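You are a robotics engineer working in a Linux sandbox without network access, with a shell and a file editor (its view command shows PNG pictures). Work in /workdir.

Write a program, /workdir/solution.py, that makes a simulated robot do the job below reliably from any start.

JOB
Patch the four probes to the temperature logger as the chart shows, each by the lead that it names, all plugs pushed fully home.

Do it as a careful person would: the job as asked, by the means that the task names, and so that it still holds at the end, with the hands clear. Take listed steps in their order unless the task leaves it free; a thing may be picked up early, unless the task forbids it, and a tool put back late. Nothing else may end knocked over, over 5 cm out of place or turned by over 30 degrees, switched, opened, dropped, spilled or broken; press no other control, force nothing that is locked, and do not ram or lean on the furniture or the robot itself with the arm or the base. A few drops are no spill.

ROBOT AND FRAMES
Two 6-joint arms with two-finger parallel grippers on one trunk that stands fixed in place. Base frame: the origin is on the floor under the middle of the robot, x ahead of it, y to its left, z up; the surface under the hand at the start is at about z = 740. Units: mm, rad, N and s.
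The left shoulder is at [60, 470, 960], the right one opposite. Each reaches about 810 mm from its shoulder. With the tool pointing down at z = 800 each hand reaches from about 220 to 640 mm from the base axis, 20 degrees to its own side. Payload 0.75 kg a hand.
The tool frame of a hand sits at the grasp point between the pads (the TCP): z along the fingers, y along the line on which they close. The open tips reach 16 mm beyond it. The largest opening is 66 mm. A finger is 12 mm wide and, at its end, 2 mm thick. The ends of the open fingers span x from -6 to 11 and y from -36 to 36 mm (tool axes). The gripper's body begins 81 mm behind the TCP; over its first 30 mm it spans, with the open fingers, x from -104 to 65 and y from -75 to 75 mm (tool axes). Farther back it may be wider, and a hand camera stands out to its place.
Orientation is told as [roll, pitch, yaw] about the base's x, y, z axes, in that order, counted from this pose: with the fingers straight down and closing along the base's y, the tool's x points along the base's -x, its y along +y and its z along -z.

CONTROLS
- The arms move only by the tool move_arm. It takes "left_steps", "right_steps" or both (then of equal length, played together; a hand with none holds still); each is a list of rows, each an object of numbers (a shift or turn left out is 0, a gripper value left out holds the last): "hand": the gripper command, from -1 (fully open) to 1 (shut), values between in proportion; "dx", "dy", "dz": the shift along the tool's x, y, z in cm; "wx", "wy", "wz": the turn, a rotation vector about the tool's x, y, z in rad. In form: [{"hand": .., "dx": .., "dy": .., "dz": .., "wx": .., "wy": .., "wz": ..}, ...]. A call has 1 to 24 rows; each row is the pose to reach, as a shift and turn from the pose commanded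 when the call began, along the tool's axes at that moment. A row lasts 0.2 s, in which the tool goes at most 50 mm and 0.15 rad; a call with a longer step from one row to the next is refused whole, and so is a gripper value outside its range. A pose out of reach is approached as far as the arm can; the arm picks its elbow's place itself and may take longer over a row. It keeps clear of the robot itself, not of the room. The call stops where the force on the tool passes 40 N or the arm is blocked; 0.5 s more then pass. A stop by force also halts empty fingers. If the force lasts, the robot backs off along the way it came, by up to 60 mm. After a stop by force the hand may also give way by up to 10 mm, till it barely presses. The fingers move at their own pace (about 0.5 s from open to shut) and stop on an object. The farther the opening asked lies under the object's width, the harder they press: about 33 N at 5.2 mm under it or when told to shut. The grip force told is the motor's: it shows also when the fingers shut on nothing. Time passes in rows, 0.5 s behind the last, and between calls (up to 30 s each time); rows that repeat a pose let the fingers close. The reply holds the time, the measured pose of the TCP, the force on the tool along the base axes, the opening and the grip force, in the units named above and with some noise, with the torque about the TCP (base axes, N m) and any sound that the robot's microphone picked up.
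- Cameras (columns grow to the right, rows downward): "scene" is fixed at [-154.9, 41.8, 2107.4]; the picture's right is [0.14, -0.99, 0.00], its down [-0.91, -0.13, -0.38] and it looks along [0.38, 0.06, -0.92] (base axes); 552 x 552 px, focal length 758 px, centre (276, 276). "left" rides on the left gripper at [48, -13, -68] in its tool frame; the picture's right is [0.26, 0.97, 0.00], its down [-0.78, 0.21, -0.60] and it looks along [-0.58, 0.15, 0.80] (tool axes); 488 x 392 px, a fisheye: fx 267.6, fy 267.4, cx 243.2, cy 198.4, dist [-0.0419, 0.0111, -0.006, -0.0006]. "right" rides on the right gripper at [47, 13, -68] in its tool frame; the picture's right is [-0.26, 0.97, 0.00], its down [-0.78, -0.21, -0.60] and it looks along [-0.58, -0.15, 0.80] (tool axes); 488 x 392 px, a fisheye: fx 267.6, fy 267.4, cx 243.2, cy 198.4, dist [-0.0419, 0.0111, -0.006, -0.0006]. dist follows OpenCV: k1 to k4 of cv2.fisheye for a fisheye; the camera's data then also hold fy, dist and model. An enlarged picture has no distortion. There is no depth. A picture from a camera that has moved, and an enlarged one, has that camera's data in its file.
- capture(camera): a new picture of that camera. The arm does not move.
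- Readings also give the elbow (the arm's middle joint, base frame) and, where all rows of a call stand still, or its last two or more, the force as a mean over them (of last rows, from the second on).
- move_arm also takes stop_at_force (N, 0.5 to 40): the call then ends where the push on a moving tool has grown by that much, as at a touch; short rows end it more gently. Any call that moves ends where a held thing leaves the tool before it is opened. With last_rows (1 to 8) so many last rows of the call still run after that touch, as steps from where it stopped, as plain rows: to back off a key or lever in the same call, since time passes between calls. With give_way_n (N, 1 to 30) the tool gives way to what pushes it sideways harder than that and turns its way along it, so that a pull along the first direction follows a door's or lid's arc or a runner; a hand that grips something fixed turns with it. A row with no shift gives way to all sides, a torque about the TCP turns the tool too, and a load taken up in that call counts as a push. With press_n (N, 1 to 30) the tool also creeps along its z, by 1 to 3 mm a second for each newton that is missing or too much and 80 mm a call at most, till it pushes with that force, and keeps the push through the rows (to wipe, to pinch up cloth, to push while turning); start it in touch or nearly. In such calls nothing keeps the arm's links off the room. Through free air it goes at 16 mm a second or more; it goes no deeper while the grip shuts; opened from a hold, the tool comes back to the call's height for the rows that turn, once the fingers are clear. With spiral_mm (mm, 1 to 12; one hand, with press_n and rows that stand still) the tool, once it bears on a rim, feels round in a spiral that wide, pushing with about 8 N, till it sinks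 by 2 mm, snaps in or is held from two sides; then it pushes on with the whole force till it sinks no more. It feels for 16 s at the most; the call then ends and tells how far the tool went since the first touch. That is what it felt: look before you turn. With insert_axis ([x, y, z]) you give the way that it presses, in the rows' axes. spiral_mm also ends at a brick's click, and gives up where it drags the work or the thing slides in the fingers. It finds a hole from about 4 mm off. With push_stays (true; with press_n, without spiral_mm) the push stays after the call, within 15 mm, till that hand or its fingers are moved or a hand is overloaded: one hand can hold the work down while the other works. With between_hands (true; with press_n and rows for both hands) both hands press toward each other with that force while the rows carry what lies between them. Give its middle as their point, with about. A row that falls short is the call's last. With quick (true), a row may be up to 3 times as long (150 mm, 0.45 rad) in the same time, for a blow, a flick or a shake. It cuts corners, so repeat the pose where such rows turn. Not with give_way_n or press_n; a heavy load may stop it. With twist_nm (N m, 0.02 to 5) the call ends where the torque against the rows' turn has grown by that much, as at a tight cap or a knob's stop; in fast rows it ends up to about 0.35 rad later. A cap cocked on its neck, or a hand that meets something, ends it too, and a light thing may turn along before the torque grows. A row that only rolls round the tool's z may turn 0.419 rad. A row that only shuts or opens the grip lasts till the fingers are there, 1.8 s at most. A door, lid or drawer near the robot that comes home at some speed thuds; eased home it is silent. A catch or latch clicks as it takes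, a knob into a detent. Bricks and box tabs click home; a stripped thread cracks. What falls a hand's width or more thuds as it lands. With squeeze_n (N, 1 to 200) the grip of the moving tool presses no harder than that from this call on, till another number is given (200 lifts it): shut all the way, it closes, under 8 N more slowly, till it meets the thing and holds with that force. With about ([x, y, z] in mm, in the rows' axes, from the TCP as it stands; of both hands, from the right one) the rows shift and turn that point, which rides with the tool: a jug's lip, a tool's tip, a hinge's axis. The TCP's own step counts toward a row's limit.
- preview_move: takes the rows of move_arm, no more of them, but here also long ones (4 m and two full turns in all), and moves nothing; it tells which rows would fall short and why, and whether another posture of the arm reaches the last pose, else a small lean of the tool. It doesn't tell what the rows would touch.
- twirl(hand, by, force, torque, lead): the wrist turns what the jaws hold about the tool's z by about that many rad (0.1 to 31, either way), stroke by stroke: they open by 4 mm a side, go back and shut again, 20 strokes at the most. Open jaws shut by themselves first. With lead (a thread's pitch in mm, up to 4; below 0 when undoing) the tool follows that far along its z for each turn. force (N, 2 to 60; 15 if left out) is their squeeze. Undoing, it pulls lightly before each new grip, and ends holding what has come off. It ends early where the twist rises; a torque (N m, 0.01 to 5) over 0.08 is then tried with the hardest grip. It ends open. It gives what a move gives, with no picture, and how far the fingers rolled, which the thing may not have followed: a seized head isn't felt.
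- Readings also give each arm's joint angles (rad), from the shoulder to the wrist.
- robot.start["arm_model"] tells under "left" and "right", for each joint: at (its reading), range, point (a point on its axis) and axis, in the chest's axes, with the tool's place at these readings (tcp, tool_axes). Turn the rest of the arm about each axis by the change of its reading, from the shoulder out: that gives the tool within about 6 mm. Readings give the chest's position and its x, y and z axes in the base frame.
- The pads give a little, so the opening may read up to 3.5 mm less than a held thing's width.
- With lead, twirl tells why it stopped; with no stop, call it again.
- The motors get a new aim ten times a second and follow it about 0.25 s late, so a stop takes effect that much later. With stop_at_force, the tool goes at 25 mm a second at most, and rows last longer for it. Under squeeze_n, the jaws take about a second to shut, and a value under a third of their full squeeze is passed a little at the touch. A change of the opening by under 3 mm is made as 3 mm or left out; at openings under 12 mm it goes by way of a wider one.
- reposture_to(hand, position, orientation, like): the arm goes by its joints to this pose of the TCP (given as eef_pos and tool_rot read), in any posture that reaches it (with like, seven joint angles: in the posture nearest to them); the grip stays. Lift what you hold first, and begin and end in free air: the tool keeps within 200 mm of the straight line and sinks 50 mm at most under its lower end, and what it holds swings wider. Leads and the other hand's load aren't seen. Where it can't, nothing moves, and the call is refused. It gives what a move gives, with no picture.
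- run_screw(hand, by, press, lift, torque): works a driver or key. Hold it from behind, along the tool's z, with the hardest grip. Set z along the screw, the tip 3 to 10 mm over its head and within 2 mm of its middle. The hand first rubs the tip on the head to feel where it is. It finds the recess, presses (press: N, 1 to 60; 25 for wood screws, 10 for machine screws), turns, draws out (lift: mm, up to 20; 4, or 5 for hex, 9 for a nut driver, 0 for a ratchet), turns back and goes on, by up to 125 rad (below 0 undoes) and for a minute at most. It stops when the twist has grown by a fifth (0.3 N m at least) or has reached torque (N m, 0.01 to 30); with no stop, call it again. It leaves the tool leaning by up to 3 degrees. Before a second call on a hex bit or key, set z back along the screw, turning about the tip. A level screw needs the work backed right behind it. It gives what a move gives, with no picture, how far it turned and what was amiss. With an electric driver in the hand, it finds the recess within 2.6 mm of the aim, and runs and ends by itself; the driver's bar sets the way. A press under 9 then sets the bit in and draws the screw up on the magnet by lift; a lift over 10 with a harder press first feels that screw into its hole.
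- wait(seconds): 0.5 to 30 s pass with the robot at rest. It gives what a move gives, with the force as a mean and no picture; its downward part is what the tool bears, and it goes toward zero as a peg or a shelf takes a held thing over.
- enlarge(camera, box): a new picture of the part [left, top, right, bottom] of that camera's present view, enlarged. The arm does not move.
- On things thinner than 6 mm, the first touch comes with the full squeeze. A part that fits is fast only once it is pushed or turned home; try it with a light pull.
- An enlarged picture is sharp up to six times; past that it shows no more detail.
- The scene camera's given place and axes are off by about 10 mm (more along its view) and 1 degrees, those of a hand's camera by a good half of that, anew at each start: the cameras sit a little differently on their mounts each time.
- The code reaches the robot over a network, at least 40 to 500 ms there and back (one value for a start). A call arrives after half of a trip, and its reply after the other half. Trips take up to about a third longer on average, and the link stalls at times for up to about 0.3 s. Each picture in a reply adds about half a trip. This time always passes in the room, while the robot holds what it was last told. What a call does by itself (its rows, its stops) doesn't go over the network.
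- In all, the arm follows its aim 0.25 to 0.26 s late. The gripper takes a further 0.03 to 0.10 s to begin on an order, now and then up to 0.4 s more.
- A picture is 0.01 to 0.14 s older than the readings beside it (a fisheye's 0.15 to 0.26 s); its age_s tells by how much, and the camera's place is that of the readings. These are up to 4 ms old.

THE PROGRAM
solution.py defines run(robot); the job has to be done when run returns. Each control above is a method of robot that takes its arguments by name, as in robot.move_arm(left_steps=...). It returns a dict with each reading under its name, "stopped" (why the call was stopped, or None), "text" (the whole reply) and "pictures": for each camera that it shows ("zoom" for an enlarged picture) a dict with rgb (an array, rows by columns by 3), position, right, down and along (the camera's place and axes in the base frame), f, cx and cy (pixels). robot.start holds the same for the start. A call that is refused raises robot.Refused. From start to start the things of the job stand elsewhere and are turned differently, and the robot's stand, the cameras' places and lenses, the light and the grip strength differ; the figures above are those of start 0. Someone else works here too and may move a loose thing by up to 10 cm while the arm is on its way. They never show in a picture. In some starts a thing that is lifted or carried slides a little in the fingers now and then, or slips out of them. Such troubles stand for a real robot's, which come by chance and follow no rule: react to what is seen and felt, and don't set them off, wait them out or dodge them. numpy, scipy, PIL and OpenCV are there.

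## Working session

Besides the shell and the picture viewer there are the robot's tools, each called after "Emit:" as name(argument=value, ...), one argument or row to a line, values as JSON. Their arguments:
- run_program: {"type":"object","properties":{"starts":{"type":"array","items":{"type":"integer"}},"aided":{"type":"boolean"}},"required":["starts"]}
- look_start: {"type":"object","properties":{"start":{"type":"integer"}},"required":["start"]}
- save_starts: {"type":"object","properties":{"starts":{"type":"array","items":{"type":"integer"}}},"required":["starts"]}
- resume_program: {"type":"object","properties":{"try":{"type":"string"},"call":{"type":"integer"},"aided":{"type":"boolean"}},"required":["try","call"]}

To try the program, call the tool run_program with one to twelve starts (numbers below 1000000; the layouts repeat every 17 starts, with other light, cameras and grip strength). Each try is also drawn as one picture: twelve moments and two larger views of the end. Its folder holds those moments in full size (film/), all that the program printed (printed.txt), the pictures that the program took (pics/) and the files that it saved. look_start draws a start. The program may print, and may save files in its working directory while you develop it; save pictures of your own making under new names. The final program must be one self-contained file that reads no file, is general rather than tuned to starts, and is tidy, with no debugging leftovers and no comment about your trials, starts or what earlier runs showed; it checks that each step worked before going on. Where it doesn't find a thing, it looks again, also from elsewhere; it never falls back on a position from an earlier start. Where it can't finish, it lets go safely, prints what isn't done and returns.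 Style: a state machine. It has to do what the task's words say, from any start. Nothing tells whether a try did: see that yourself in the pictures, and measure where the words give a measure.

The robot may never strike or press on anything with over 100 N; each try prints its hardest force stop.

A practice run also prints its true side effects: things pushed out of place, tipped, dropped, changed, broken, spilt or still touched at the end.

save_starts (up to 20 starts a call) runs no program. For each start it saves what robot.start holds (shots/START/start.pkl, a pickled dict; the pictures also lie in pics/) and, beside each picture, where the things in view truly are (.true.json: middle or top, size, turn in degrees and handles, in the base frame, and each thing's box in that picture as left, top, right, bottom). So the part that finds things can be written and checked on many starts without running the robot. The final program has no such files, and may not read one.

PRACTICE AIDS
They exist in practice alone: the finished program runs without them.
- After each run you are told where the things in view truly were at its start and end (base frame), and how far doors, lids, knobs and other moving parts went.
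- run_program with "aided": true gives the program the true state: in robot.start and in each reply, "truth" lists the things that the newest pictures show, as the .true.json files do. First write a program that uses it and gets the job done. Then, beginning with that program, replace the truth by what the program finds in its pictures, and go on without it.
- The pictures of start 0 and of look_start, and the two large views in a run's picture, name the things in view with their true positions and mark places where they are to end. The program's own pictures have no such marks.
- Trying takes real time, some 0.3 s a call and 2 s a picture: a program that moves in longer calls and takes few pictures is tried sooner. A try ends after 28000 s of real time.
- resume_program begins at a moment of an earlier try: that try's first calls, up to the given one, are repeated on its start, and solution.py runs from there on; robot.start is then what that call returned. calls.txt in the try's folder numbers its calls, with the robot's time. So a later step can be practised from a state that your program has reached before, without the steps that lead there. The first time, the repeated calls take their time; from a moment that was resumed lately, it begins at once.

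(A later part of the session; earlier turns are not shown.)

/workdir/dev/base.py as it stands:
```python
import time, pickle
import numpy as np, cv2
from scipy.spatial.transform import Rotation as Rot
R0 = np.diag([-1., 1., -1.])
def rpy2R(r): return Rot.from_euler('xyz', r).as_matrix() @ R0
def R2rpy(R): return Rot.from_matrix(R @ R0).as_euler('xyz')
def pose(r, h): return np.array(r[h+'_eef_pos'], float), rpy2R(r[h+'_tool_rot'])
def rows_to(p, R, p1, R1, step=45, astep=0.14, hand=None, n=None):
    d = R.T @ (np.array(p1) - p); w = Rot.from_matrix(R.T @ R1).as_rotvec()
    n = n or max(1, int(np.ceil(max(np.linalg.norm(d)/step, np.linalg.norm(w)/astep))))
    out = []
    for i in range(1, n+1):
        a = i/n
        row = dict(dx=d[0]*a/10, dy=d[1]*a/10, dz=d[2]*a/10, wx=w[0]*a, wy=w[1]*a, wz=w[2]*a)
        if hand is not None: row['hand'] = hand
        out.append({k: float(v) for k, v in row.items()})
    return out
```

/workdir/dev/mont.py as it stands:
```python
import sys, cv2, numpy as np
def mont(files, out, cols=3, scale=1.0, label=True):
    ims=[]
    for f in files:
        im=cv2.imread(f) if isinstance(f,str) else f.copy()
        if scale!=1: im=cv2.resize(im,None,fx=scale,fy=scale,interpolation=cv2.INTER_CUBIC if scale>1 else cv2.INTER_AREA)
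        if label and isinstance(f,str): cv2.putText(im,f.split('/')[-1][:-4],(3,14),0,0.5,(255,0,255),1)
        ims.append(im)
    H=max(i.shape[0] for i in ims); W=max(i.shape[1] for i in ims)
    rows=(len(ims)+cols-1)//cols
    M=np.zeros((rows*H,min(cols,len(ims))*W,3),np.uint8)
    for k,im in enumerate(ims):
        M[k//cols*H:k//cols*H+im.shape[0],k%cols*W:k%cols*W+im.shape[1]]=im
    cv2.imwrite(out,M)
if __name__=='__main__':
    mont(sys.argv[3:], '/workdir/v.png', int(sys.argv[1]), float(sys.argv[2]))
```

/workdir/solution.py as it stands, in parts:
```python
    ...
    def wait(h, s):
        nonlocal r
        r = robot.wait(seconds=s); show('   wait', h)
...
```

```bash
cd /workdir/runs/004_start0; cat printed.txt | cut -c1-200
```

```text
go [300, 480, 1000] [0, 0, 0] 1.8 err [ 2.2 -2.3  0.3] [-0.007  0.003  0.003] F [5.4, -0.9, 1.6] q [-0.037, -0.361, 0.0, 2.14, 0.007, 1.368, -0.035] 66.0
   wait 2.9 err [ 2.  -2.5 -0.6] [-0.009  0.003  0.002] F [5.0, -1.5, 2.3] q [-0.037, -0.363, 0.0, 2.143, 0.009, 1.365, -0.038] 66.0
   wait 4.0 err [ 1.8 -2.5 -0.7] [-0.009  0.003  0.002] F [5.2, -0.8, 3.2] q [-0.038, -0.363, 0.0, 2.143, 0.009, 1.365, -0.038] 66.0
   wait 5.1 err [ 1.7 -2.5 -0.8] [-0.009  0.003  0.002] F [4.3, -0.7, 1.0] q [-0.038, -0.363, 0.0, 2.143, 0.009, 1.365, -0.038] 66.0
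   wait 8.7 err [ 1.3 -2.4 -1.1] [-0.009  0.003  0.002] F [4.2, -0.7, 1.3] q [-0.038, -0.363, 0.0, 2.145, 0.009, 1.365, -0.038] 66.0
go [300, -480, 1000] [0, 0, 0] 11.1 err [-1.1  1.1  0.4] [ 0.016  0.004 -0.   ] F [5.2, 0.6, 2.4] q [-0.049, -0.374, 0.0, 2.149, 0.016, 1.372, -0.052] 66.0
go [ 300.  480. 1000.] [0, 0, 0] 12.1 err [ 1.  -2.4 -1.2] [-0.009  0.003  0.002] F [2.1, -0.8, 0.8] q [-0.038, -0.363, 0.0, 2.147, 0.009, 1.365, -0.038] 66.0
go [ 300.  480. 1000.] [0, 0, 0] 13.4 err [ 1.1 -2.1 -1.2] [-0.014  0.004  0.002] F [2.3, -0.8, 0.0] q [-0.044, -0.365, 0.0, 2.147, 0.014, 1.365, -0.047] 50.2
go [ 300.  480. 1000.] [0, 0, 0] 14.7 err [ 1.  -1.9 -1.3] [-0.012  0.004  0.   ] F [3.7, 0.3, 1.9] q [-0.044, -0.365, 0.0, 2.147, 0.012, 1.363, -0.047] 33.0
go [ 300.  480. 1000.] [0, 0, 0] 16.3 err [ 0.9 -1.7 -1.3] [-0.012  0.004  0.   ] F [2.4, 1.2, 1.4] q [-0.044, -0.365, 0.0, 2.147, 0.012, 1.363, -0.047] 23.1
go [ 300.  480. 1000.] [0, 0, 0] 17.6 err [ 0.8 -1.6 -1.4] [-0.012  0.004  0.   ] F [1.8, 0.7, 1.9] q [-0.044, -0.365, 0.0, 2.147, 0.012, 1.363, -0.047] 12.9
go [ 300.  480. 1000.] [0, 0, 0] 18.9 err [ 0.8 -1.5 -1.4] [-0.01   0.004  0.   ] F [1.9, -0.8, 1.3] q [-0.044, -0.365, 0.0, 2.147, 0.01, 1.363, -0.047] 0.0
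go [ 300. -480. 1000.] [0, 0, 0] 20.0 err [-2.2  0.9 -0.4] [0.016 0.005 0.004] F [4.4, 0.0, 1.1] q [-0.051, -0.375, 0.0, 2.154, 0.016, 1.37, -0.058] 66.0
go [ 300. -480. 1000.] [0, 0, 0] 21.4 err [-2.4  1.  -0.5] [0.017 0.005 0.002] F [3.8, 0.5, -0.1] q [-0.051, -0.375, 0.0, 2.154, 0.016, 1.37, -0.058] 50.2
go [ 300. -480. 1000.] [0, 0, 0] 22.7 err [-2.6  0.6 -0.5] [0.017 0.007 0.004] F [2.5, 0.3, -0.7] q [-0.054, -0.375, 0.0, 2.154, 0.017, 1.372, -0.061] 33.0
go [ 300. -480. 1000.] [0, 0, 0] 23.8 err [-2.6  0.6 -0.5] [0.017 0.007 0.004] F [1.9, 0.2, -1.2] q [-0.054, -0.375, 0.0, 2.154, 0.017, 1.372, -0.061] 23.1
go [ 300. -480. 1000.] [0, 0, 0] 25.1 err [-2.6  0.7 -0.4] [0.017 0.007 0.004] F [0.5, -0.3, 0.4] q [-0.054, -0.375, 0.0, 2.154, 0.017, 1.372, -0.061] 12.9
go [ 300. -480. 1000.] [0, 0, 0] 26.5 err [-2.6  0.8 -0.4] [0.019 0.007 0.003] F [0.6, -0.1, -1.1] q [-0.054, -0.375, 0.0, 2.154, 0.017, 1.372, -0.061] 0.0
go [400, 300, 800] [0, -0.3, 0] 28.8 err [-2.7  1.8 -0.6] [-0.003  0.007  0.003] F [-3.9, 2.7, 2.3] q [0.539, 0.297, 0.0, 2.196, -0.367, 0.422, 0.86] 66.0
   wait 29.9 err [-1.7  1.6 -1.4] [-0.002  0.003 -0.001] F [-4.2, 3.9, 2.6] q [0.541, 0.3, 0.0, 2.194, -0.377, 0.415, 0.867] 66.0
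   wait 31.0 err [-1.5  1.4 -1.3] [-0.002  0.002 -0.001] F [-4.2, 2.7, 2.7] q [0.541, 0.3, 0.0, 2.194, -0.377, 0.415, 0.867] 66.0
   wait 32.1 err [-1.3  1.2 -1.2] [-0.002  0.002 -0.003] F [-3.1, 3.1, 2.8] q [0.541, 0.3, 0.0, 2.194, -0.377, 0.415, 0.867] 66.0
   wait 35.7 err [-0.7  1.1 -1.2] [-0.004  0.    -0.003] F [-2.8, 3.0, 1.8] q [0.541, 0.302, 0.0, 2.192, -0.379, 0.415, 0.867] 66.0
go [401, 300, 800] [0, -0.3, 0] 36.5 err [-1.4  0.7 -1. ] [-0.005 -0.     0.001] F [-4.9, 2.9, 2.2] q [0.541, 0.302, 0.0, 2.19, -0.375, 0.415, 0.867] 66.0
   wait 38.1 err [-0.9  0.3 -0.7] [-0.005 -0.     0.001] F [-4.7, 2.5, 1.8] q [0.541, 0.302, 0.0, 2.189, -0.375, 0.415, 0.867] 66.0
go [402, 300, 800] [0, -0.3, 0] 38.9 err [-1.1 -0.4  0.3] [-0.004  0.001 -0.001] F [-3.9, 2.2, 0.3] q [0.541, 0.302, 0.0, 2.183, -0.368, 0.422, 0.859] 66.0
   wait 40.5 err [-0.8 -0.5  0.4] [-0.005 -0.    -0.001] F [-5.1, 2.4, 0.9] q [0.541, 0.302, 0.0, 2.182, -0.368, 0.422, 0.859] 66.0
go [403, 300, 800] [0, -0.3, 0] 41.3 err [-1.2 -1.4  0.6] [-0.005 -0.001 -0.002] F [-5.4, 1.5, 1.4] q [0.541, 0.302, 0.0, 2.18, -0.367, 0.424, 0.853] 66.0
   wait 42.9 err [-0.9 -1.5  0.7] [-0.005 -0.001 -0.002] F [-5.4, 2.1, 1.6] q [0.541, 0.302, 0.0, 2.178, -0.365, 0.424, 0.853] 66.0
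go [404, 300, 800] [0, -0.3, 0] 43.7 err [-1.7 -1.5  0.8] [-0.005 -0.001 -0.002] F [-5.1, 2.5, 1.4] q [0.541, 0.302, 0.0, 2.178, -0.365, 0.424, 0.853] 66.0
   wait 45.3 err [-1.5 -1.3  0.9] [-0.005 -0.001 -0.002] F [-4.0, 2.1, 1.5] q [0.541, 0.302, 0.0, 2.178, -0.365, 0.424, 0.853] 66.0
go [405, 300, 800] [0, -0.3, 0] 46.1 err [-2.3 -1.4  0.5] [-0.005 -0.001 -0.004] F [-6.1, 1.4, 1.7] q [0.541, 0.305, 0.0, 2.176, -0.363, 0.424, 0.85] 66.0
   wait 47.8 err [-2.1 -1.4  0.6] [-0.005  0.001 -0.004] F [-4.9, 1.2, 1.8] q [0.541, 0.305, 0.0, 2.175, -0.363, 0.426, 0.848] 66.0
go [404, 300, 800] [0, -0.3, 0] 48.6 err [-0.9 -1.5  0.7] [-0.005 -0.001 -0.004] F [-4.0, 1.5, 0.2] q [0.539, 0.305, 0.0, 2.175, -0.363, 0.426, 0.848] 66.0
   wait 50.2 err [-0.9 -1.7  0.7] [-0.005 -0.001 -0.004] F [-3.2, 1.4, 1.7] q [0.539, 0.305, 0.0, 2.175, -0.363, 0.426, 0.848] 66.0
go [403, 300, 800] [0, -0.3, 0] 51.0 err [ 0.2 -1.7  0.8] [-0.005 -0.001 -0.004] F [-0.9, 2.0, 0.9] q [0.539, 0.305, 0.0, 2.173, -0.363, 0.426, 0.848] 66.0
   wait 52.6 err [ 0.3 -1.7  0.8] [-0.005 -0.001 -0.004] F [-1.5, 0.4, 0.7] q [0.539, 0.305, 0.0, 2.173, -0.363, 0.426, 0.848] 66.0
go [402, 300, 800] [0, -0.3, 0] 53.4 err [ 1.8 -1.7  0.9] [-0.005 -0.002 -0.005] F [1.4, -0.1, 1.3] q [0.539, 0.305, 0.0, 2.173, -0.368, 0.424, 0.853] 66.0
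   wait 55.0 err [ 1.7 -1.7  0.8] [-0.004 -0.002 -0.005] F [1.3, -0.2, 1.0] q [0.539, 0.305, 0.0, 2.173, -0.368, 0.424, 0.853] 66.0
go [401, 300, 800] [0, -0.3, 0] 55.8 err [ 2.8 -1.6  0.8] [-0.005 -0.004 -0.003] F [1.9, -0.2, 0.7] q [0.539, 0.305, 0.0, 2.175, -0.37, 0.424, 0.855] 66.0
   wait 57.4 err [ 2.6 -1.6  0.7] [-0.004 -0.002 -0.003] F [1.5, -0.6, 0.8] q [0.539, 0.305, 0.0, 2.175, -0.37, 0.424, 0.855] 66.0
go [400, 300, 800] [0, -0.3, 0] 58.2 err [ 3.4 -1.1  0.4] [-0.004 -0.002 -0.001] F [3.6, -2.1, -1.7] q [0.539, 0.305, 0.0, 2.175, -0.37, 0.424, 0.857] 66.0
   wait 59.8 err [ 3.2 -1.   0.3] [-0.004 -0.002 -0.003] F [3.4, -1.7, -0.5] q [0.541, 0.305, 0.0, 2.176, -0.37, 0.424, 0.857] 66.0
go [399, 300, 800] [0, -0.3, 0] 60.6 err [ 3.5 -0.7 -0.1] [-0.004 -0.    -0.001] F [4.0, -1.6, -1.4] q [0.541, 0.305, 0.0, 2.178, -0.372, 0.422, 0.86] 66.0
   wait 62.2 err [ 3.3 -0.6 -0.2] [-0.004 -0.    -0.001] F [3.2, -1.5, -0.7] q [0.541, 0.305, 0.0, 2.18, -0.372, 0.422, 0.86] 66.0
go [398, 300, 800] [0, -0.3, 0] 63.0 err [ 3.   0.2 -0.7] [-0.002  0.003 -0.003] F [4.7, -2.3, -2.2] q [0.541, 0.305, 0.0, 2.182, -0.372, 0.422, 0.86] 66.0
   wait 64.6 err [ 2.8  0.2 -0.8] [-0.002  0.003 -0.003] F [4.0, -1.1, -1.9] q [0.541, 0.305, 0.0, 2.183, -0.372, 0.422, 0.86] 66.0
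go [397, 300, 800] [0, -0.3, 0] 65.5 err [ 2.8 -0.2 -1.4] [-0.002  0.003 -0.001] F [4.9, -1.5, -2.4] q [0.543, 0.305, 0.0, 2.185, -0.374, 0.422, 0.867] 66.0
   wait 67.0 err [ 2.6 -0.3 -1.4] [0.    0.003 0.   ] F [4.3, -1.0, -1.7] q [0.545, 0.304, 0.0, 2.185, -0.375, 0.422, 0.867] 66.0
go [400, 300, 800] [0, -0.3, 0] 67.9 err [-0.5 -0.4 -1.3] [-0.001  0.003  0.002] F [-1.9, 1.1, -1.3] q [0.545, 0.304, 0.0, 2.185, -0.374, 0.422, 0.867] 66.0
   wait 69.5 err [-0.4 -0.6 -1.2] [-0.001  0.003  0.002] F [-1.7, 0.1, -1.8] q [0.545, 0.304, 0.0, 2.185, -0.374, 0.422, 0.867] 66.0
go [400, 301, 800] [0, -0.3, 0] 70.3 err [-0.4 -1.7 -1.2] [-0.002  0.003 -0.003] F [1.2, -1.9, -1.4] q [0.545, 0.304, 0.0, 2.185, -0.372, 0.422, 0.864] 66.0
   wait 71.9 err [-0.3 -1.6 -1.1] [-0.002  0.003 -0.003] F [-0.3, 0.2, -1.6] q [0.545, 0.304, 0.0, 2.185, -0.372, 0.422, 0.864] 66.0
go [400, 302, 800] [0, -0.3, 0] 72.7 err [-0.3 -2.7 -1.1] [-0.002  0.003 -0.004] F [1.7, -1.4, -1.9] q [0.545, 0.304, 0.0, 2.185, -0.372, 0.422, 0.862] 66.0
   wait 74.3 err [-0.3 -2.6 -1. ] [-0.002  0.003 -0.004] F [2.0, -2.0, -1.7] q [0.545, 0.304, 0.0, 2.185, -0.372, 0.422, 0.86] 66.0
go [400, 303, 800] [0, -0.3, 0] 75.1 err [ 0.2 -3.9 -0.7] [-0.003  0.002 -0.004] F [2.8, -3.1, -0.9] q [0.543, 0.304, 0.0, 2.185, -0.372, 0.419, 0.86] 66.0
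   wait 76.7 err [ 0.2 -3.7 -0.7] [-0.005  0.002 -0.003] F [2.6, -2.7, -0.7] q [0.543, 0.304, 0.0, 2.185, -0.372, 0.417, 0.86] 66.0
go [400, 304, 800] [0, -0.3, 0] 77.5 err [ 0.3 -3.7 -0.8] [-0.003  0.002 -0.006] F [1.9, -2.4, -2.9] q [0.539, 0.304, 0.0, 2.187, -0.368, 0.417, 0.853] 66.0
   wait 79.1 err [ 0.2 -3.5 -0.8] [-0.003  0.002 -0.006] F [2.4, -2.3, -2.5] q [0.539, 0.304, 0.0, 2.187, -0.368, 0.419, 0.853] 66.0
go [400, 305, 800] [0, -0.3, 0] 79.9 err [ 0.8 -3.6 -0.9] [-0.002  0.003 -0.006] F [3.3, -2.8, -2.5] q [0.536, 0.304, 0.0, 2.187, -0.368, 0.419, 0.85] 66.0
   wait 81.5 err [ 0.7 -3.4 -0.9] [-0.002  0.003 -0.006] F [2.9, -3.2, -2.6] q [0.536, 0.302, 0.0, 2.187, -0.368, 0.417, 0.85] 66.0
go [400, 304, 800] [0, -0.3, 0] 82.4 err [ 0.7 -2.4 -0.9] [-0.003  0.003 -0.005] F [2.0, -0.9, -2.7] q [0.536, 0.302, 0.0, 2.187, -0.367, 0.417, 0.85] 66.0
   wait 84.0 err [ 0.7 -2.3 -0.8] [-0.003  0.003 -0.005] F [0.9, -1.5, -2.4] q [0.536, 0.302, 0.0, 2.187, -0.367, 0.419, 0.85] 66.0
go [400, 303, 800] [0, -0.3, 0] 84.8 err [ 0.6 -1.1 -0.8] [-0.002  0.003 -0.005] F [-0.5, 0.0, -1.9] q [0.536, 0.302, 0.0, 2.187, -0.367, 0.419, 0.85] 66.0
   wait 86.4 err [ 0.7 -1.1 -0.7] [-0.002  0.003 -0.005] F [-0.7, 0.0, -1.6] q [0.536, 0.302, 0.0, 2.187, -0.367, 0.419, 0.85] 66.0
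go [400, 302, 800] [0, -0.3, 0] 87.3 err [ 0.6  0.2 -0.8] [-0.002  0.003 -0.005] F [-1.0, 0.5, -1.8] q [0.536, 0.302, 0.0, 2.187, -0.367, 0.421, 0.85] 66.0
   wait 88.9 err [ 0.7  0.1 -0.7] [-0.002  0.003 -0.005] F [0.4, 0.7, -1.6] q [0.536, 0.302, 0.0, 2.187, -0.367, 0.421, 0.85] 66.0
go [400, 301, 800] [0, -0.3, 0] 89.7 err [ 0.9  1.1 -0.5] [-0.001  0.004 -0.   ] F [-1.3, 1.7, 0.0] q [0.536, 0.302, 0.0, 2.187, -0.368, 0.421, 0.853] 66.0
   wait 91.3 err [ 1.   0.9 -0.4] [-0.002  0.001 -0.001] F [-1.0, 1.1, -0.3] q [0.536, 0.302, 0.0, 2.185, -0.368, 0.421, 0.853] 66.0
go [400, 300, 800] [0, -0.3, 0] 92.2 err [ 1.   1.9 -0.4] [-0.002  0.003 -0.001] F [-1.2, 1.7, -0.1] q [0.536, 0.302, 0.0, 2.185, -0.368, 0.421, 0.855] 66.0
   wait 93.8 err [ 1.1  1.5 -0.2] [-0.002  0.001 -0.001] F [-1.5, 1.7, -0.2] q [0.536, 0.302, 0.0, 2.185, -0.368, 0.422, 0.855] 66.0
go [400, 299, 800] [0, -0.3, 0] 94.6 err [ 0.2  1.3 -0.1] [-0.002  0.003 -0.001] F [-2.7, 2.6, 0.6] q [0.541, 0.302, 0.0, 2.185, -0.37, 0.424, 0.859] 66.0
   wait 96.2 err [0.4 1.2 0. ] [-0.002  0.003 -0.001] F [-2.7, 3.0, -0.2] q [0.541, 0.302, 0.0, 2.183, -0.37, 0.424, 0.859] 66.0
go [400, 298, 800] [0, -0.3, 0] 97.0 err [-0.1  1.3  0.1] [-0.002  0.003 -0.001] F [-2.0, 3.7, -0.3] q [0.543, 0.302, 0.0, 2.183, -0.37, 0.426, 0.862] 66.0
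   wait 98.6 err [0.2 1.1 0.2] [-0.002  0.003 -0.001] F [-2.4, 3.1, -0.6] q [0.545, 0.302, 0.0, 2.183, -0.37, 0.426, 0.862] 66.0
go [400, 297, 800] [0, -0.3, 0] 99.4 err [-0.1  1.4  0.3] [-0.002  0.002 -0.001] F [-2.8, 2.7, 1.1] q [0.546, 0.302, 0.0, 2.183, -0.372, 0.426, 0.867] 66.0
   wait 101.0 err [0.2 1.2 0.4] [-0.003  0.002 -0.001] F [-3.4, 2.6, 2.1] q [0.546, 0.302, 0.0, 2.182, -0.374, 0.426, 0.867] 66.0
go [400, 300, 800] [0, -0.3, 0] 101.8 err [ 0.  -2.   0.4] [-0.003  0.002 -0.003] F [-0.8, -0.1, -1.1] q [0.546, 0.302, 0.0, 2.182, -0.37, 0.426, 0.864] 66.0
   wait 103.4 err [ 0.1 -2.   0.5] [-0.003  0.002 -0.003] F [-0.4, -0.4, -0.7] q [0.546, 0.302, 0.0, 2.182, -0.37, 0.426, 0.864] 66.0
go [400, 300, 801] [0, -0.3, 0] 104.2 err [ 0.2 -2.  -0.5] [-0.003  0.002 -0.003] F [-0.9, 0.0, -0.5] q [0.546, 0.302, 0.0, 2.182, -0.37, 0.426, 0.864] 66.0
   wait 105.8 err [ 0.3 -2.  -0.4] [-0.003  0.002 -0.003] F [-0.8, -0.4, -0.9] q [0.546, 0.302, 0.0, 2.182, -0.37, 0.426, 0.864] 66.0
go [400, 300, 802] [0, -0.3, 0] 106.6 err [-0.5 -1.7 -1.7] [-0.002  0.005 -0.003] F [-0.4, -1.2, -2.3] q [0.546, 0.302, 0.0, 2.182, -0.365, 0.429, 0.859] 66.0
   wait 108.2 err [-0.4 -1.7 -1.5] [-0.002  0.005 -0.003] F [-0.4, -0.7, -2.6] q [0.546, 0.302, 0.0, 2.18, -0.365, 0.429, 0.859] 66.0
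go [400, 300, 803] [0, -0.3, 0] 109.0 err [-0.6 -1.3 -2.6] [ 0.     0.007 -0.002] F [1.4, -1.4, -3.6] q [0.546, 0.302, 0.0, 2.18, -0.363, 0.431, 0.857] 66.0
   wait 110.6 err [-0.5 -1.3 -2.4] [-0.002  0.007 -0.003] F [1.0, -1.7, -3.2] q [0.546, 0.302, 0.0, 2.18, -0.363, 0.431, 0.857] 66.0
go [400, 300, 804] [0, -0.3, 0] 111.4 err [-0.8 -1.1 -3.2] [ 0.     0.009 -0.002] F [2.8, -2.9, -3.8] q [0.546, 0.3, 0.0, 2.18, -0.36, 0.435, 0.853] 66.0
   wait 113.1 err [-0.8 -1.4 -3.2] [ 0.     0.009 -0.002] F [2.7, -2.4, -3.7] q [0.546, 0.3, 0.0, 2.182, -0.36, 0.435, 0.853] 66.0
go [400, 300, 805] [0, -0.3, 0] 113.9 err [-0.7 -1.4 -3.7] [-0.001  0.007 -0.002] F [2.5, -2.2, -3.9] q [0.546, 0.298, 0.0, 2.182, -0.36, 0.435, 0.853] 66.0
   wait 115.5 err [-0.8 -1.3 -3.1] [-0.001  0.007 -0.002] F [2.5, -1.6, -3.8] q [0.546, 0.297, 0.0, 2.182, -0.358, 0.436, 0.852] 66.0
go [400, 300, 804] [0, -0.3, 0] 116.3 err [-0.8 -1.3 -2. ] [-0.001  0.007 -0.002] F [2.5, -1.8, -4.8] q [0.546, 0.297, 0.0, 2.182, -0.358, 0.436, 0.852] 66.0
   wait 117.9 err [-0.8 -1.3 -1.9] [-0.002  0.007 -0.003] F [3.5, -2.3, -3.7] q [0.546, 0.297, 0.0, 2.182, -0.358, 0.436, 0.852] 66.0
go [400, 300, 803] [0, -0.3, 0] 118.7 err [-0.7 -1.4 -0.8] [-0.002  0.007 -0.003] F [2.3, -0.7, -2.1] q [0.545, 0.297, 0.0, 2.182, -0.358, 0.435, 0.852] 66.0
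   wait 120.3 err [-0.7 -1.3 -0.7] [-0.002  0.007 -0.003] F [1.9, -0.1, -2.2] q [0.545, 0.297, 0.0, 2.182, -0.358, 0.435, 0.852] 66.0
go [400, 300, 802] [0, -0.3, 0] 121.1 err [ 0.  -1.6  0.4] [-0.004  0.001 -0.006] F [1.5, -0.7, -0.1] q [0.545, 0.297, 0.0, 2.182, -0.363, 0.431, 0.852] 66.0
   wait 122.7 err [ 0.  -1.5  0.4] [-0.004  0.001 -0.006] F [1.5, 0.0, 0.1] q [0.545, 0.295, 0.0, 2.182, -0.363, 0.431, 0.852] 66.0
go [400, 300, 801] [0, -0.3, 0] 123.5 err [ 0.3 -1.5  1.5] [-0.004  0.    -0.006] F [0.8, -0.2, 0.5] q [0.545, 0.295, 0.0, 2.182, -0.367, 0.429, 0.853] 66.0
   wait 125.1 err [ 0.3 -1.5  1.4] [-0.004  0.    -0.006] F [1.0, -0.8, 0.4] q [0.545, 0.295, 0.0, 2.182, -0.367, 0.429, 0.853] 66.0
go [400, 300, 800] [0, -0.3, 0] 126.0 err [ 1.1 -2.2  2.7] [-0.005 -0.004 -0.006] F [-0.6, 1.2, 3.6] q [0.545, 0.295, 0.0, 2.182, -0.37, 0.424, 0.859] 66.0
   wait 127.6 err [ 1.1 -2.2  2.6] [-0.005 -0.004 -0.006] F [-0.9, -0.6, 3.7] q [0.545, 0.297, 0.0, 2.182, -0.37, 0.424, 0.859] 66.0
go [400, 300, 799] [0, -0.3, 0] 128.4 err [ 1.5 -2.5  3.6] [-0.007 -0.007 -0.007] F [-0.3, 0.3, 3.4] q [0.545, 0.297, 0.0, 2.182, -0.374, 0.421, 0.86] 66.0
   wait 130.0 err [ 1.4 -2.2  2.7] [-0.007 -0.006 -0.   ] F [-1.1, -0.4, 1.4] q [0.545, 0.298, 0.0, 2.182, -0.375, 0.421, 0.869] 66.0
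go [400, 300, 798] [0, -0.3, 0] 130.8 err [ 1.3 -2.   3.3] [-0.005 -0.006 -0.001] F [-1.0, 1.0, 2.7] q [0.545, 0.3, 0.0, 2.182, -0.377, 0.421, 0.871] 66.0
   wait 132.4 err [ 1.3 -2.   3.2] [-0.005 -0.006 -0.001] F [-1.0, 1.0, 2.3] q [0.545, 0.3, 0.0, 2.182, -0.377, 0.421, 0.871] 66.0
go [400, 300, 797] [0, -0.3, 0] 133.2 err [ 1.3 -2.   4. ] [-0.007 -0.005 -0.002] F [-0.5, 0.7, 3.2] q [0.545, 0.3, 0.0, 2.182, -0.377, 0.419, 0.871] 66.0
   wait 134.8 err [ 1.2 -1.9  3.6] [-0.005 -0.006 -0.001] F [-0.3, -0.1, 3.3] q [0.545, 0.302, 0.0, 2.183, -0.379, 0.419, 0.873] 66.0
go [400, 300, 800] [0, -0.3, 0] 135.6 err [ 0.2 -1.3  0.1] [-0.004  0.002  0.004] F [-1.6, 0.7, -0.6] q [0.545, 0.302, 0.0, 2.183, -0.374, 0.426, 0.873] 66.0
   wait 137.2 err [ 0.2 -1.4  0.2] [-0.004  0.002  0.004] F [-0.9, 0.2, -1.0] q [0.545, 0.302, 0.0, 2.182, -0.372, 0.426, 0.871] 66.0
```

```bash
cd /workdir; ls runs/004_start0/pics/*.png | xargs -n1 basename | tr '\n' ' '; P=runs/004_start0/pics; python3 dev/mont.py 4 0.9 $P/{009_left,010_zoom,016_zoom,019_zoom,022_zoom,025_zoom,021_left,024_left,027_right,028_zoom,040_zoom,043_zoom}.png
```

```text
000_left.png 000_right.png 000_scene.png 009_scene.png 011_left.png 012_zoom.png 014_left.png 015_zoom.png 017_left.png 018_zoom.png 021_left.png 022_zoom.png 024_left.png 025_zoom.png 027_left.png 028_zoom.png 030_right.png 031_zoom.png 034_right.png 035_zoom.png 037_right.png 038_zoom.png 040_right.png 041_zoom.png 043_right.png 044_zoom.png 047_right.png 048_zoom.png [ WARN:0@0.005] global loadsave.cpp:275 findDecoder imread_('runs/004_start0/pics/009_left.png'): can't open/read file: check file path/integrity
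Traceback (most recent call last):
  File "/workdir/dev/mont.py", line 16, in <module>
    mont(sys.argv[3:], '/workdir/v.png', int(sys.argv[1]), float(sys.argv[2]))
    ~~~~^^^^^^^^^^^^^^^^^^^^^^^^^^^^^^^^^^^^^^^^^^^^^^^^^^^^^^^^^^^^^^^^^^^^^^
  File "/workdir/dev/mont.py", line 6, in mont
    if scale!=1: im=cv2.resize(im,None,fx=scale,fy=scale,interpolation=cv2.INTER_CUBIC if scale>1 else cv2.INTER_AREA)
                    ~~~~~~~~~~^^^^^^^^^^^^^^^^^^^^^^^^^^^^^^^^^^^^^^^^^^^^^^^^^^^^^^^^^^^^^^^^^^^^^^^^^^^^^^^^^^^^^^^^
cv2.error: OpenCV(4.12.0) /io/opencv/modules/imgproc/src/resize.cpp:4208: error: (-215:Assertion failed) !ssize.empty() in function 'resize'
```

View /workdir/v.png

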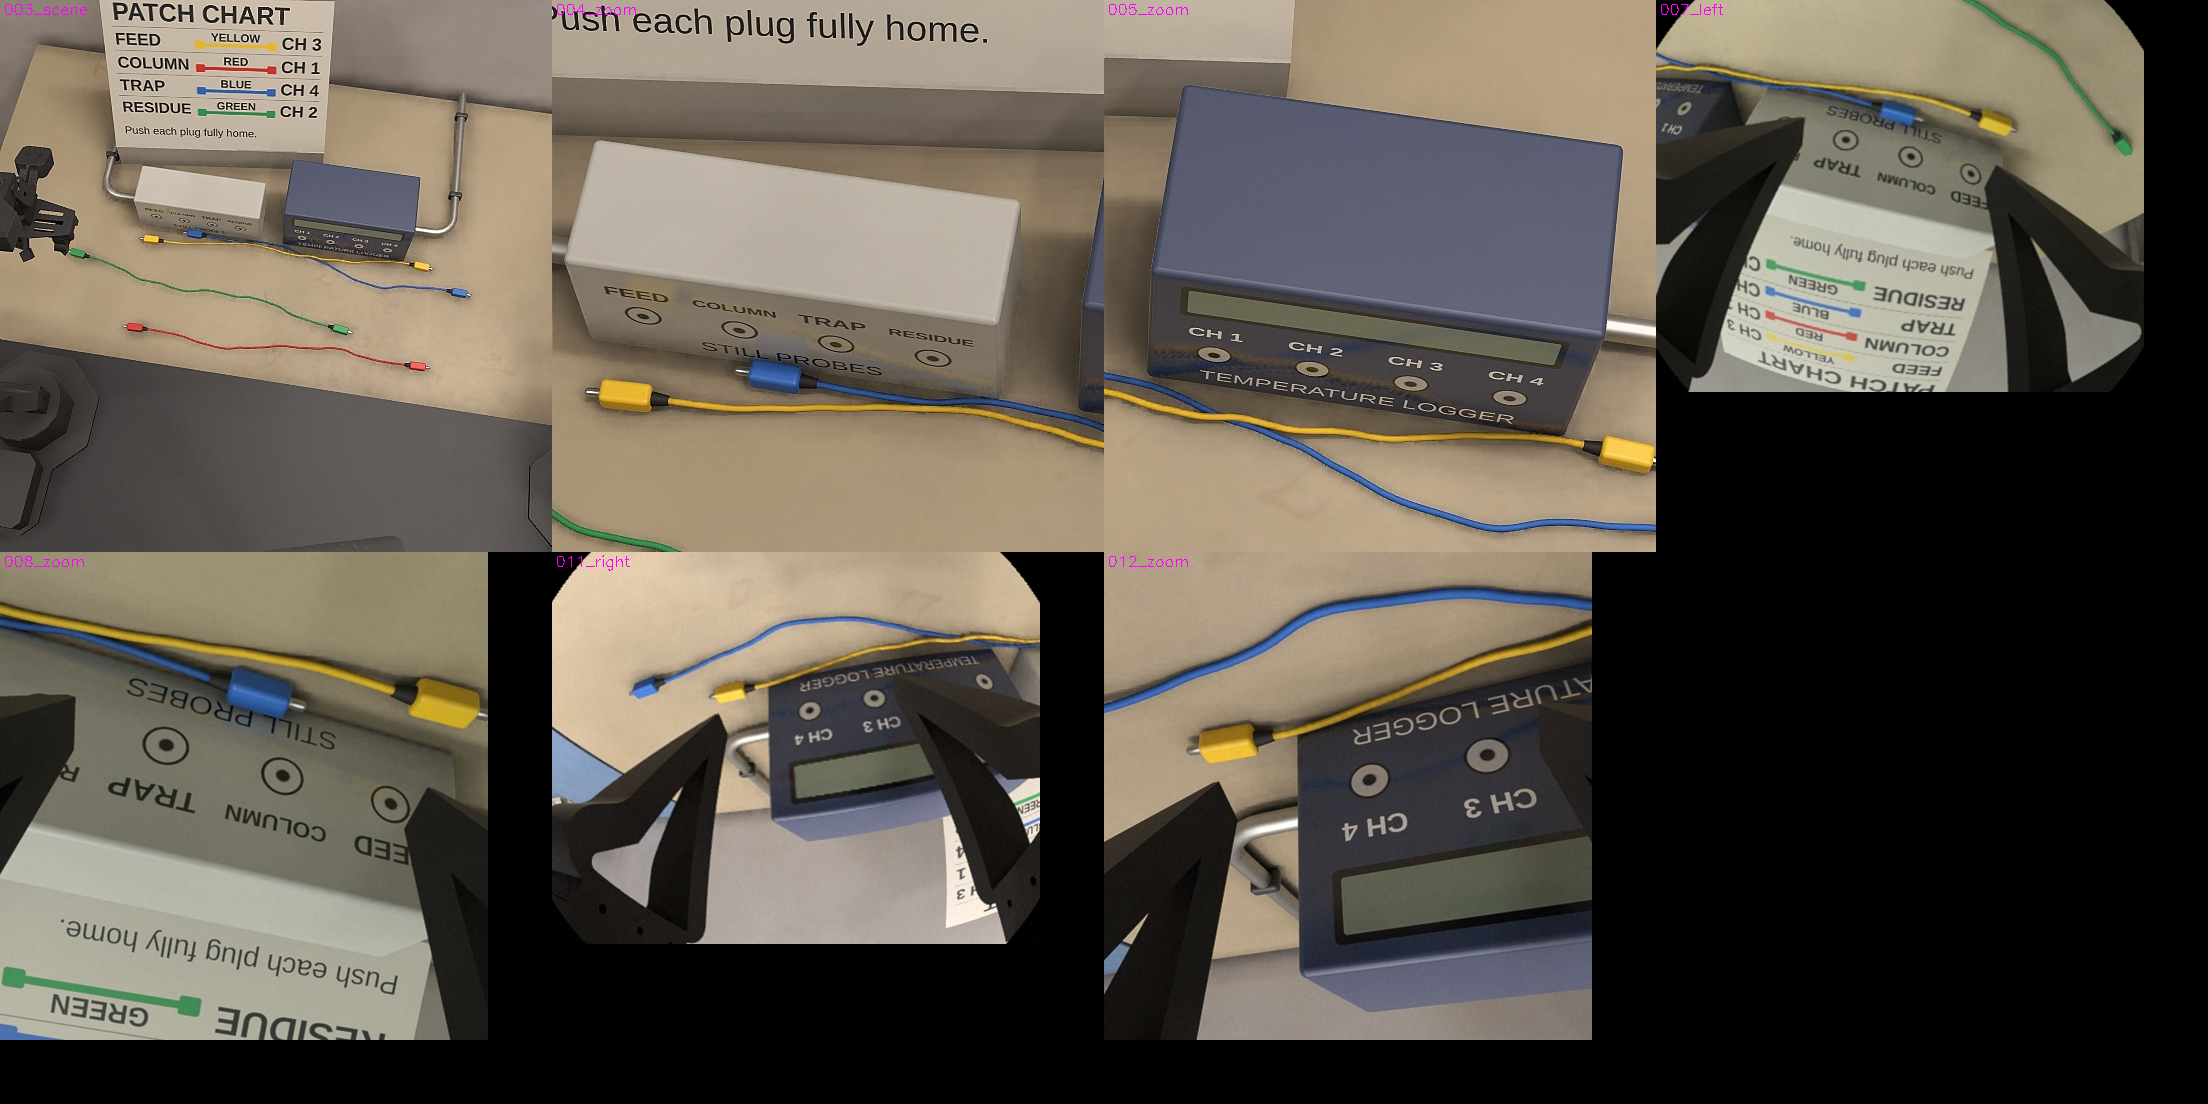

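```bash
cd /workdir; df -h . | tail -1; sed -n 15,24p runs/004_start0/calls.txt; P=runs/004_start0/pics; python3 dev/mont.py 4 0.8 $P/{012_zoom,018_zoom,025_zoom,028_zoom,031_zoom,038_zoom,044_zoom,048_zoom}.png
```

```text
/dev/vda        252G  1.4G   80G   2% /
15 14.8 s capture
16 15.0 s enlarge
17 16.3 s move_arm
18 16.4 s capture
19 16.5 s enlarge
20 17.6 s move_arm
21 17.7 s capture
22 17.8 s enlarge
23 18.9 s move_arm
24 19.0 s capture
```

View /workdir/v.png

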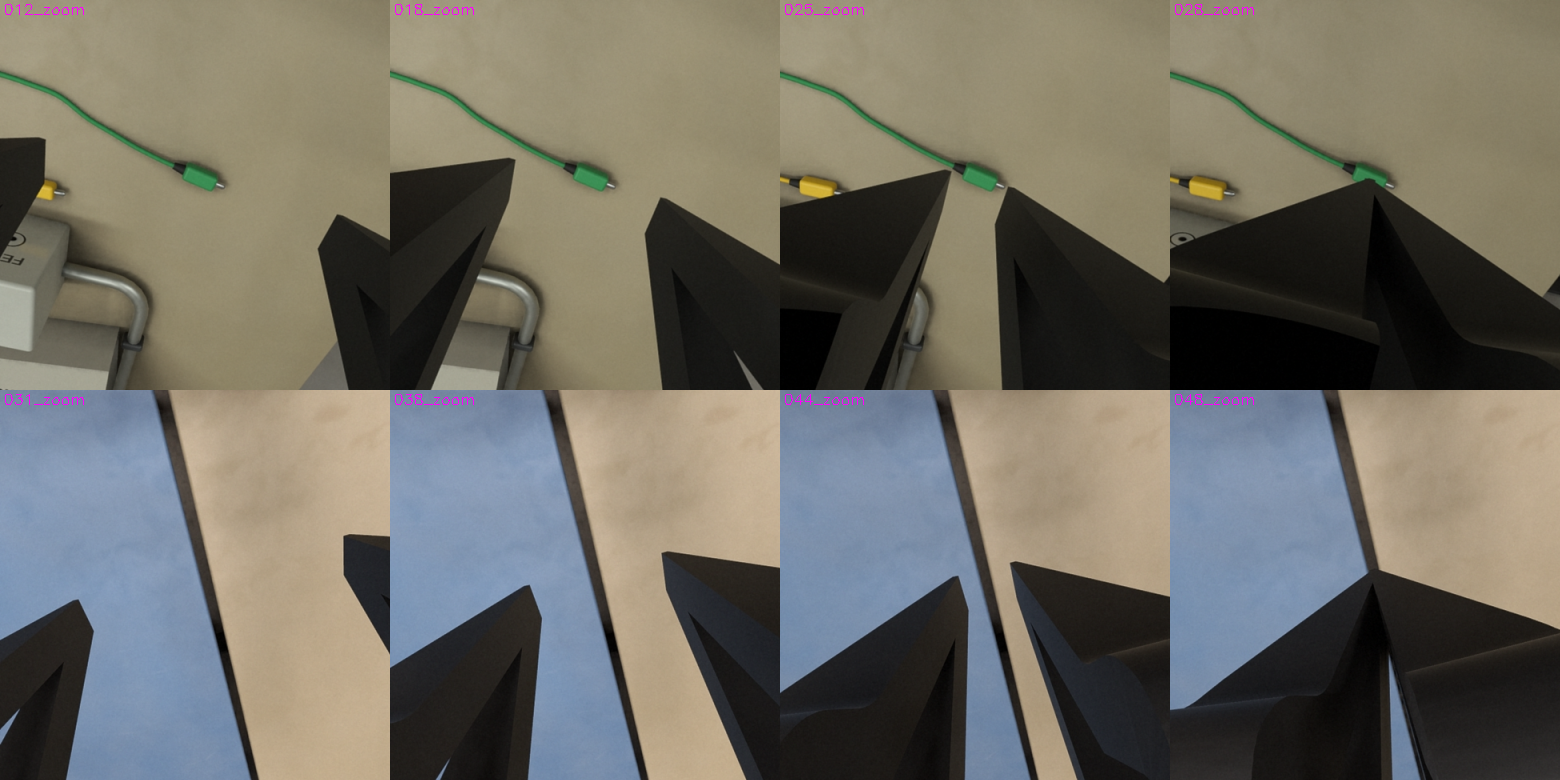

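```bash
cd /workdir; cat > dev/logger.py <<'EOF'
import pickle, cv2, numpy as np, glob
class Logged:
    """dev-only wrapper: records every call and reply"""
    def __init__(self, robot):
        self._r = robot; self.Refused = robot.Refused; self.start = robot.start
        self.f = open('log.pkl', 'wb'); self.n = 0; self._dump('start', {}, robot.start)
    def _dump(self, name, kw, r):
        r = dict(r); r['pictures'] = {c: {k: v for k, v in p.items() if k != 'rgb'} for c, p in r.get('pictures', {}).items()}
        pickle.dump((self.n, name, kw, r), self.f); self.f.flush()
    def note(self, tag, data):
        pickle.dump((self.n, 'note', tag, data), self.f); self.f.flush()
    def __getattr__(self, name):
        fn = getattr(self._r, name)
        def call(**kw):
            r = fn(**kw); self.n += 1; self._dump(name, kw, r); return r
        return call
def load(run, images=True):
    """entries (n, name, kw, reply); pictures get 'file' (and 'rgb'); picture replies get the last readings under 'state'"""
    if not run.startswith('/') and not run.startswith('runs'): run = glob.glob(f'/workdir/runs/{run}_*')[0]
    out = []
    with open(f'{run}/log.pkl', 'rb') as f:
        while True:
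            try: out.append(pickle.load(f))
            except (EOFError, pickle.UnpicklingError): break
    files = sorted(glob.glob(f'{run}/pics/*.png'), key=lambda s: int(s.split('/')[-1].split('_')[0]))
    state = None
    for n, name, kw, r in out:
        if name == 'note': continue
        if 'left_eef_pos' in r: state = r
        else: r['state'] = state
        for c, p in r['pictures'].items():
            k = next((i for i, f in enumerate(files) if f.endswith(f'_{c}.png')), None)
            if k is None: continue
            p['file'] = files.pop(k)
            if images: p['rgb'] = cv2.imread(p['file'])[:, :, ::-1].copy()
    return out
def rgb(p):
    if 'rgb' not in p: return dict(p, rgb=cv2.imread(p['file'])[:, :, ::-1].copy())
    return p
EOF
cat dev/base.py > solution.py; cat >> solution.py <<'EOF'
import sys; sys.path.insert(0,'/workdir/dev')
from logger import Logged
def proj(p, X):
    d = np.array(X, float) - p['position']
    return np.stack([p['cx'] + p['f']*(d@p['right'])/(d@p['along']), p['cy'] + p['f']*(d@p['down'])/(d@p['along'])], -1)
def run(robot):
    robot = Logged(robot)
    r = robot.start
    cmd = {h: pose(r, h) for h in ('left','right')}
    def go(h, p1, rpy, hand=None, n=None, **kw):
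        nonlocal r
        p, R = cmd[h]
        r = robot.move_arm(**{h+'_steps': rows_to(p, R, p1, rpy2R(rpy), hand=hand, n=n)}, **kw)
        cmd[h] = (np.array(p1,float), rpy2R(rpy))
        if r['stopped']: print(r['stopped'])
    for h,s in (('left',1),('right',-1)):
        go(h, [330, s*400, 960], [0, 0, 0])
        robot.capture(camera=h)
        robot.enlarge(camera=h, box=[110, 50, 380, 270])
        go(h, [330, s*400, 960], [0, 0, 0], hand=0.1, n=1)
        robot.enlarge(camera=h, box=[110, 50, 380, 270])
        go(h, [180, s*680, 1000], [0, 0, s*0.6], hand=-1)
    c = robot.capture(camera='scene')['pictures']['scene']
    for y0,y1 in ((-450,80),(30,560)):
        uv = proj(c, [[x,y,z] for x in (190,620) for y in (y0,y1) for z in (740,)])
        lo, hi = np.clip(uv.min(0),0,552), np.clip(uv.max(0),0,552)
        robot.enlarge(camera='scene', box=[int(lo[0]),int(lo[1]),int(hi[0]),int(hi[1])])
    for h,s,y in (('left',1,270),('right',-1,-100)):
        go(h, [330, s*400, 960], [0, 0, 0])
        go(h, [340, y, 900], [0, -0.35, 0])
        robot.wait(seconds=0.5)
        robot.capture(camera=h)
        robot.enlarge(camera=h, box=[110, 50, 380, 270])
EOF
```

```text
(no output)
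```

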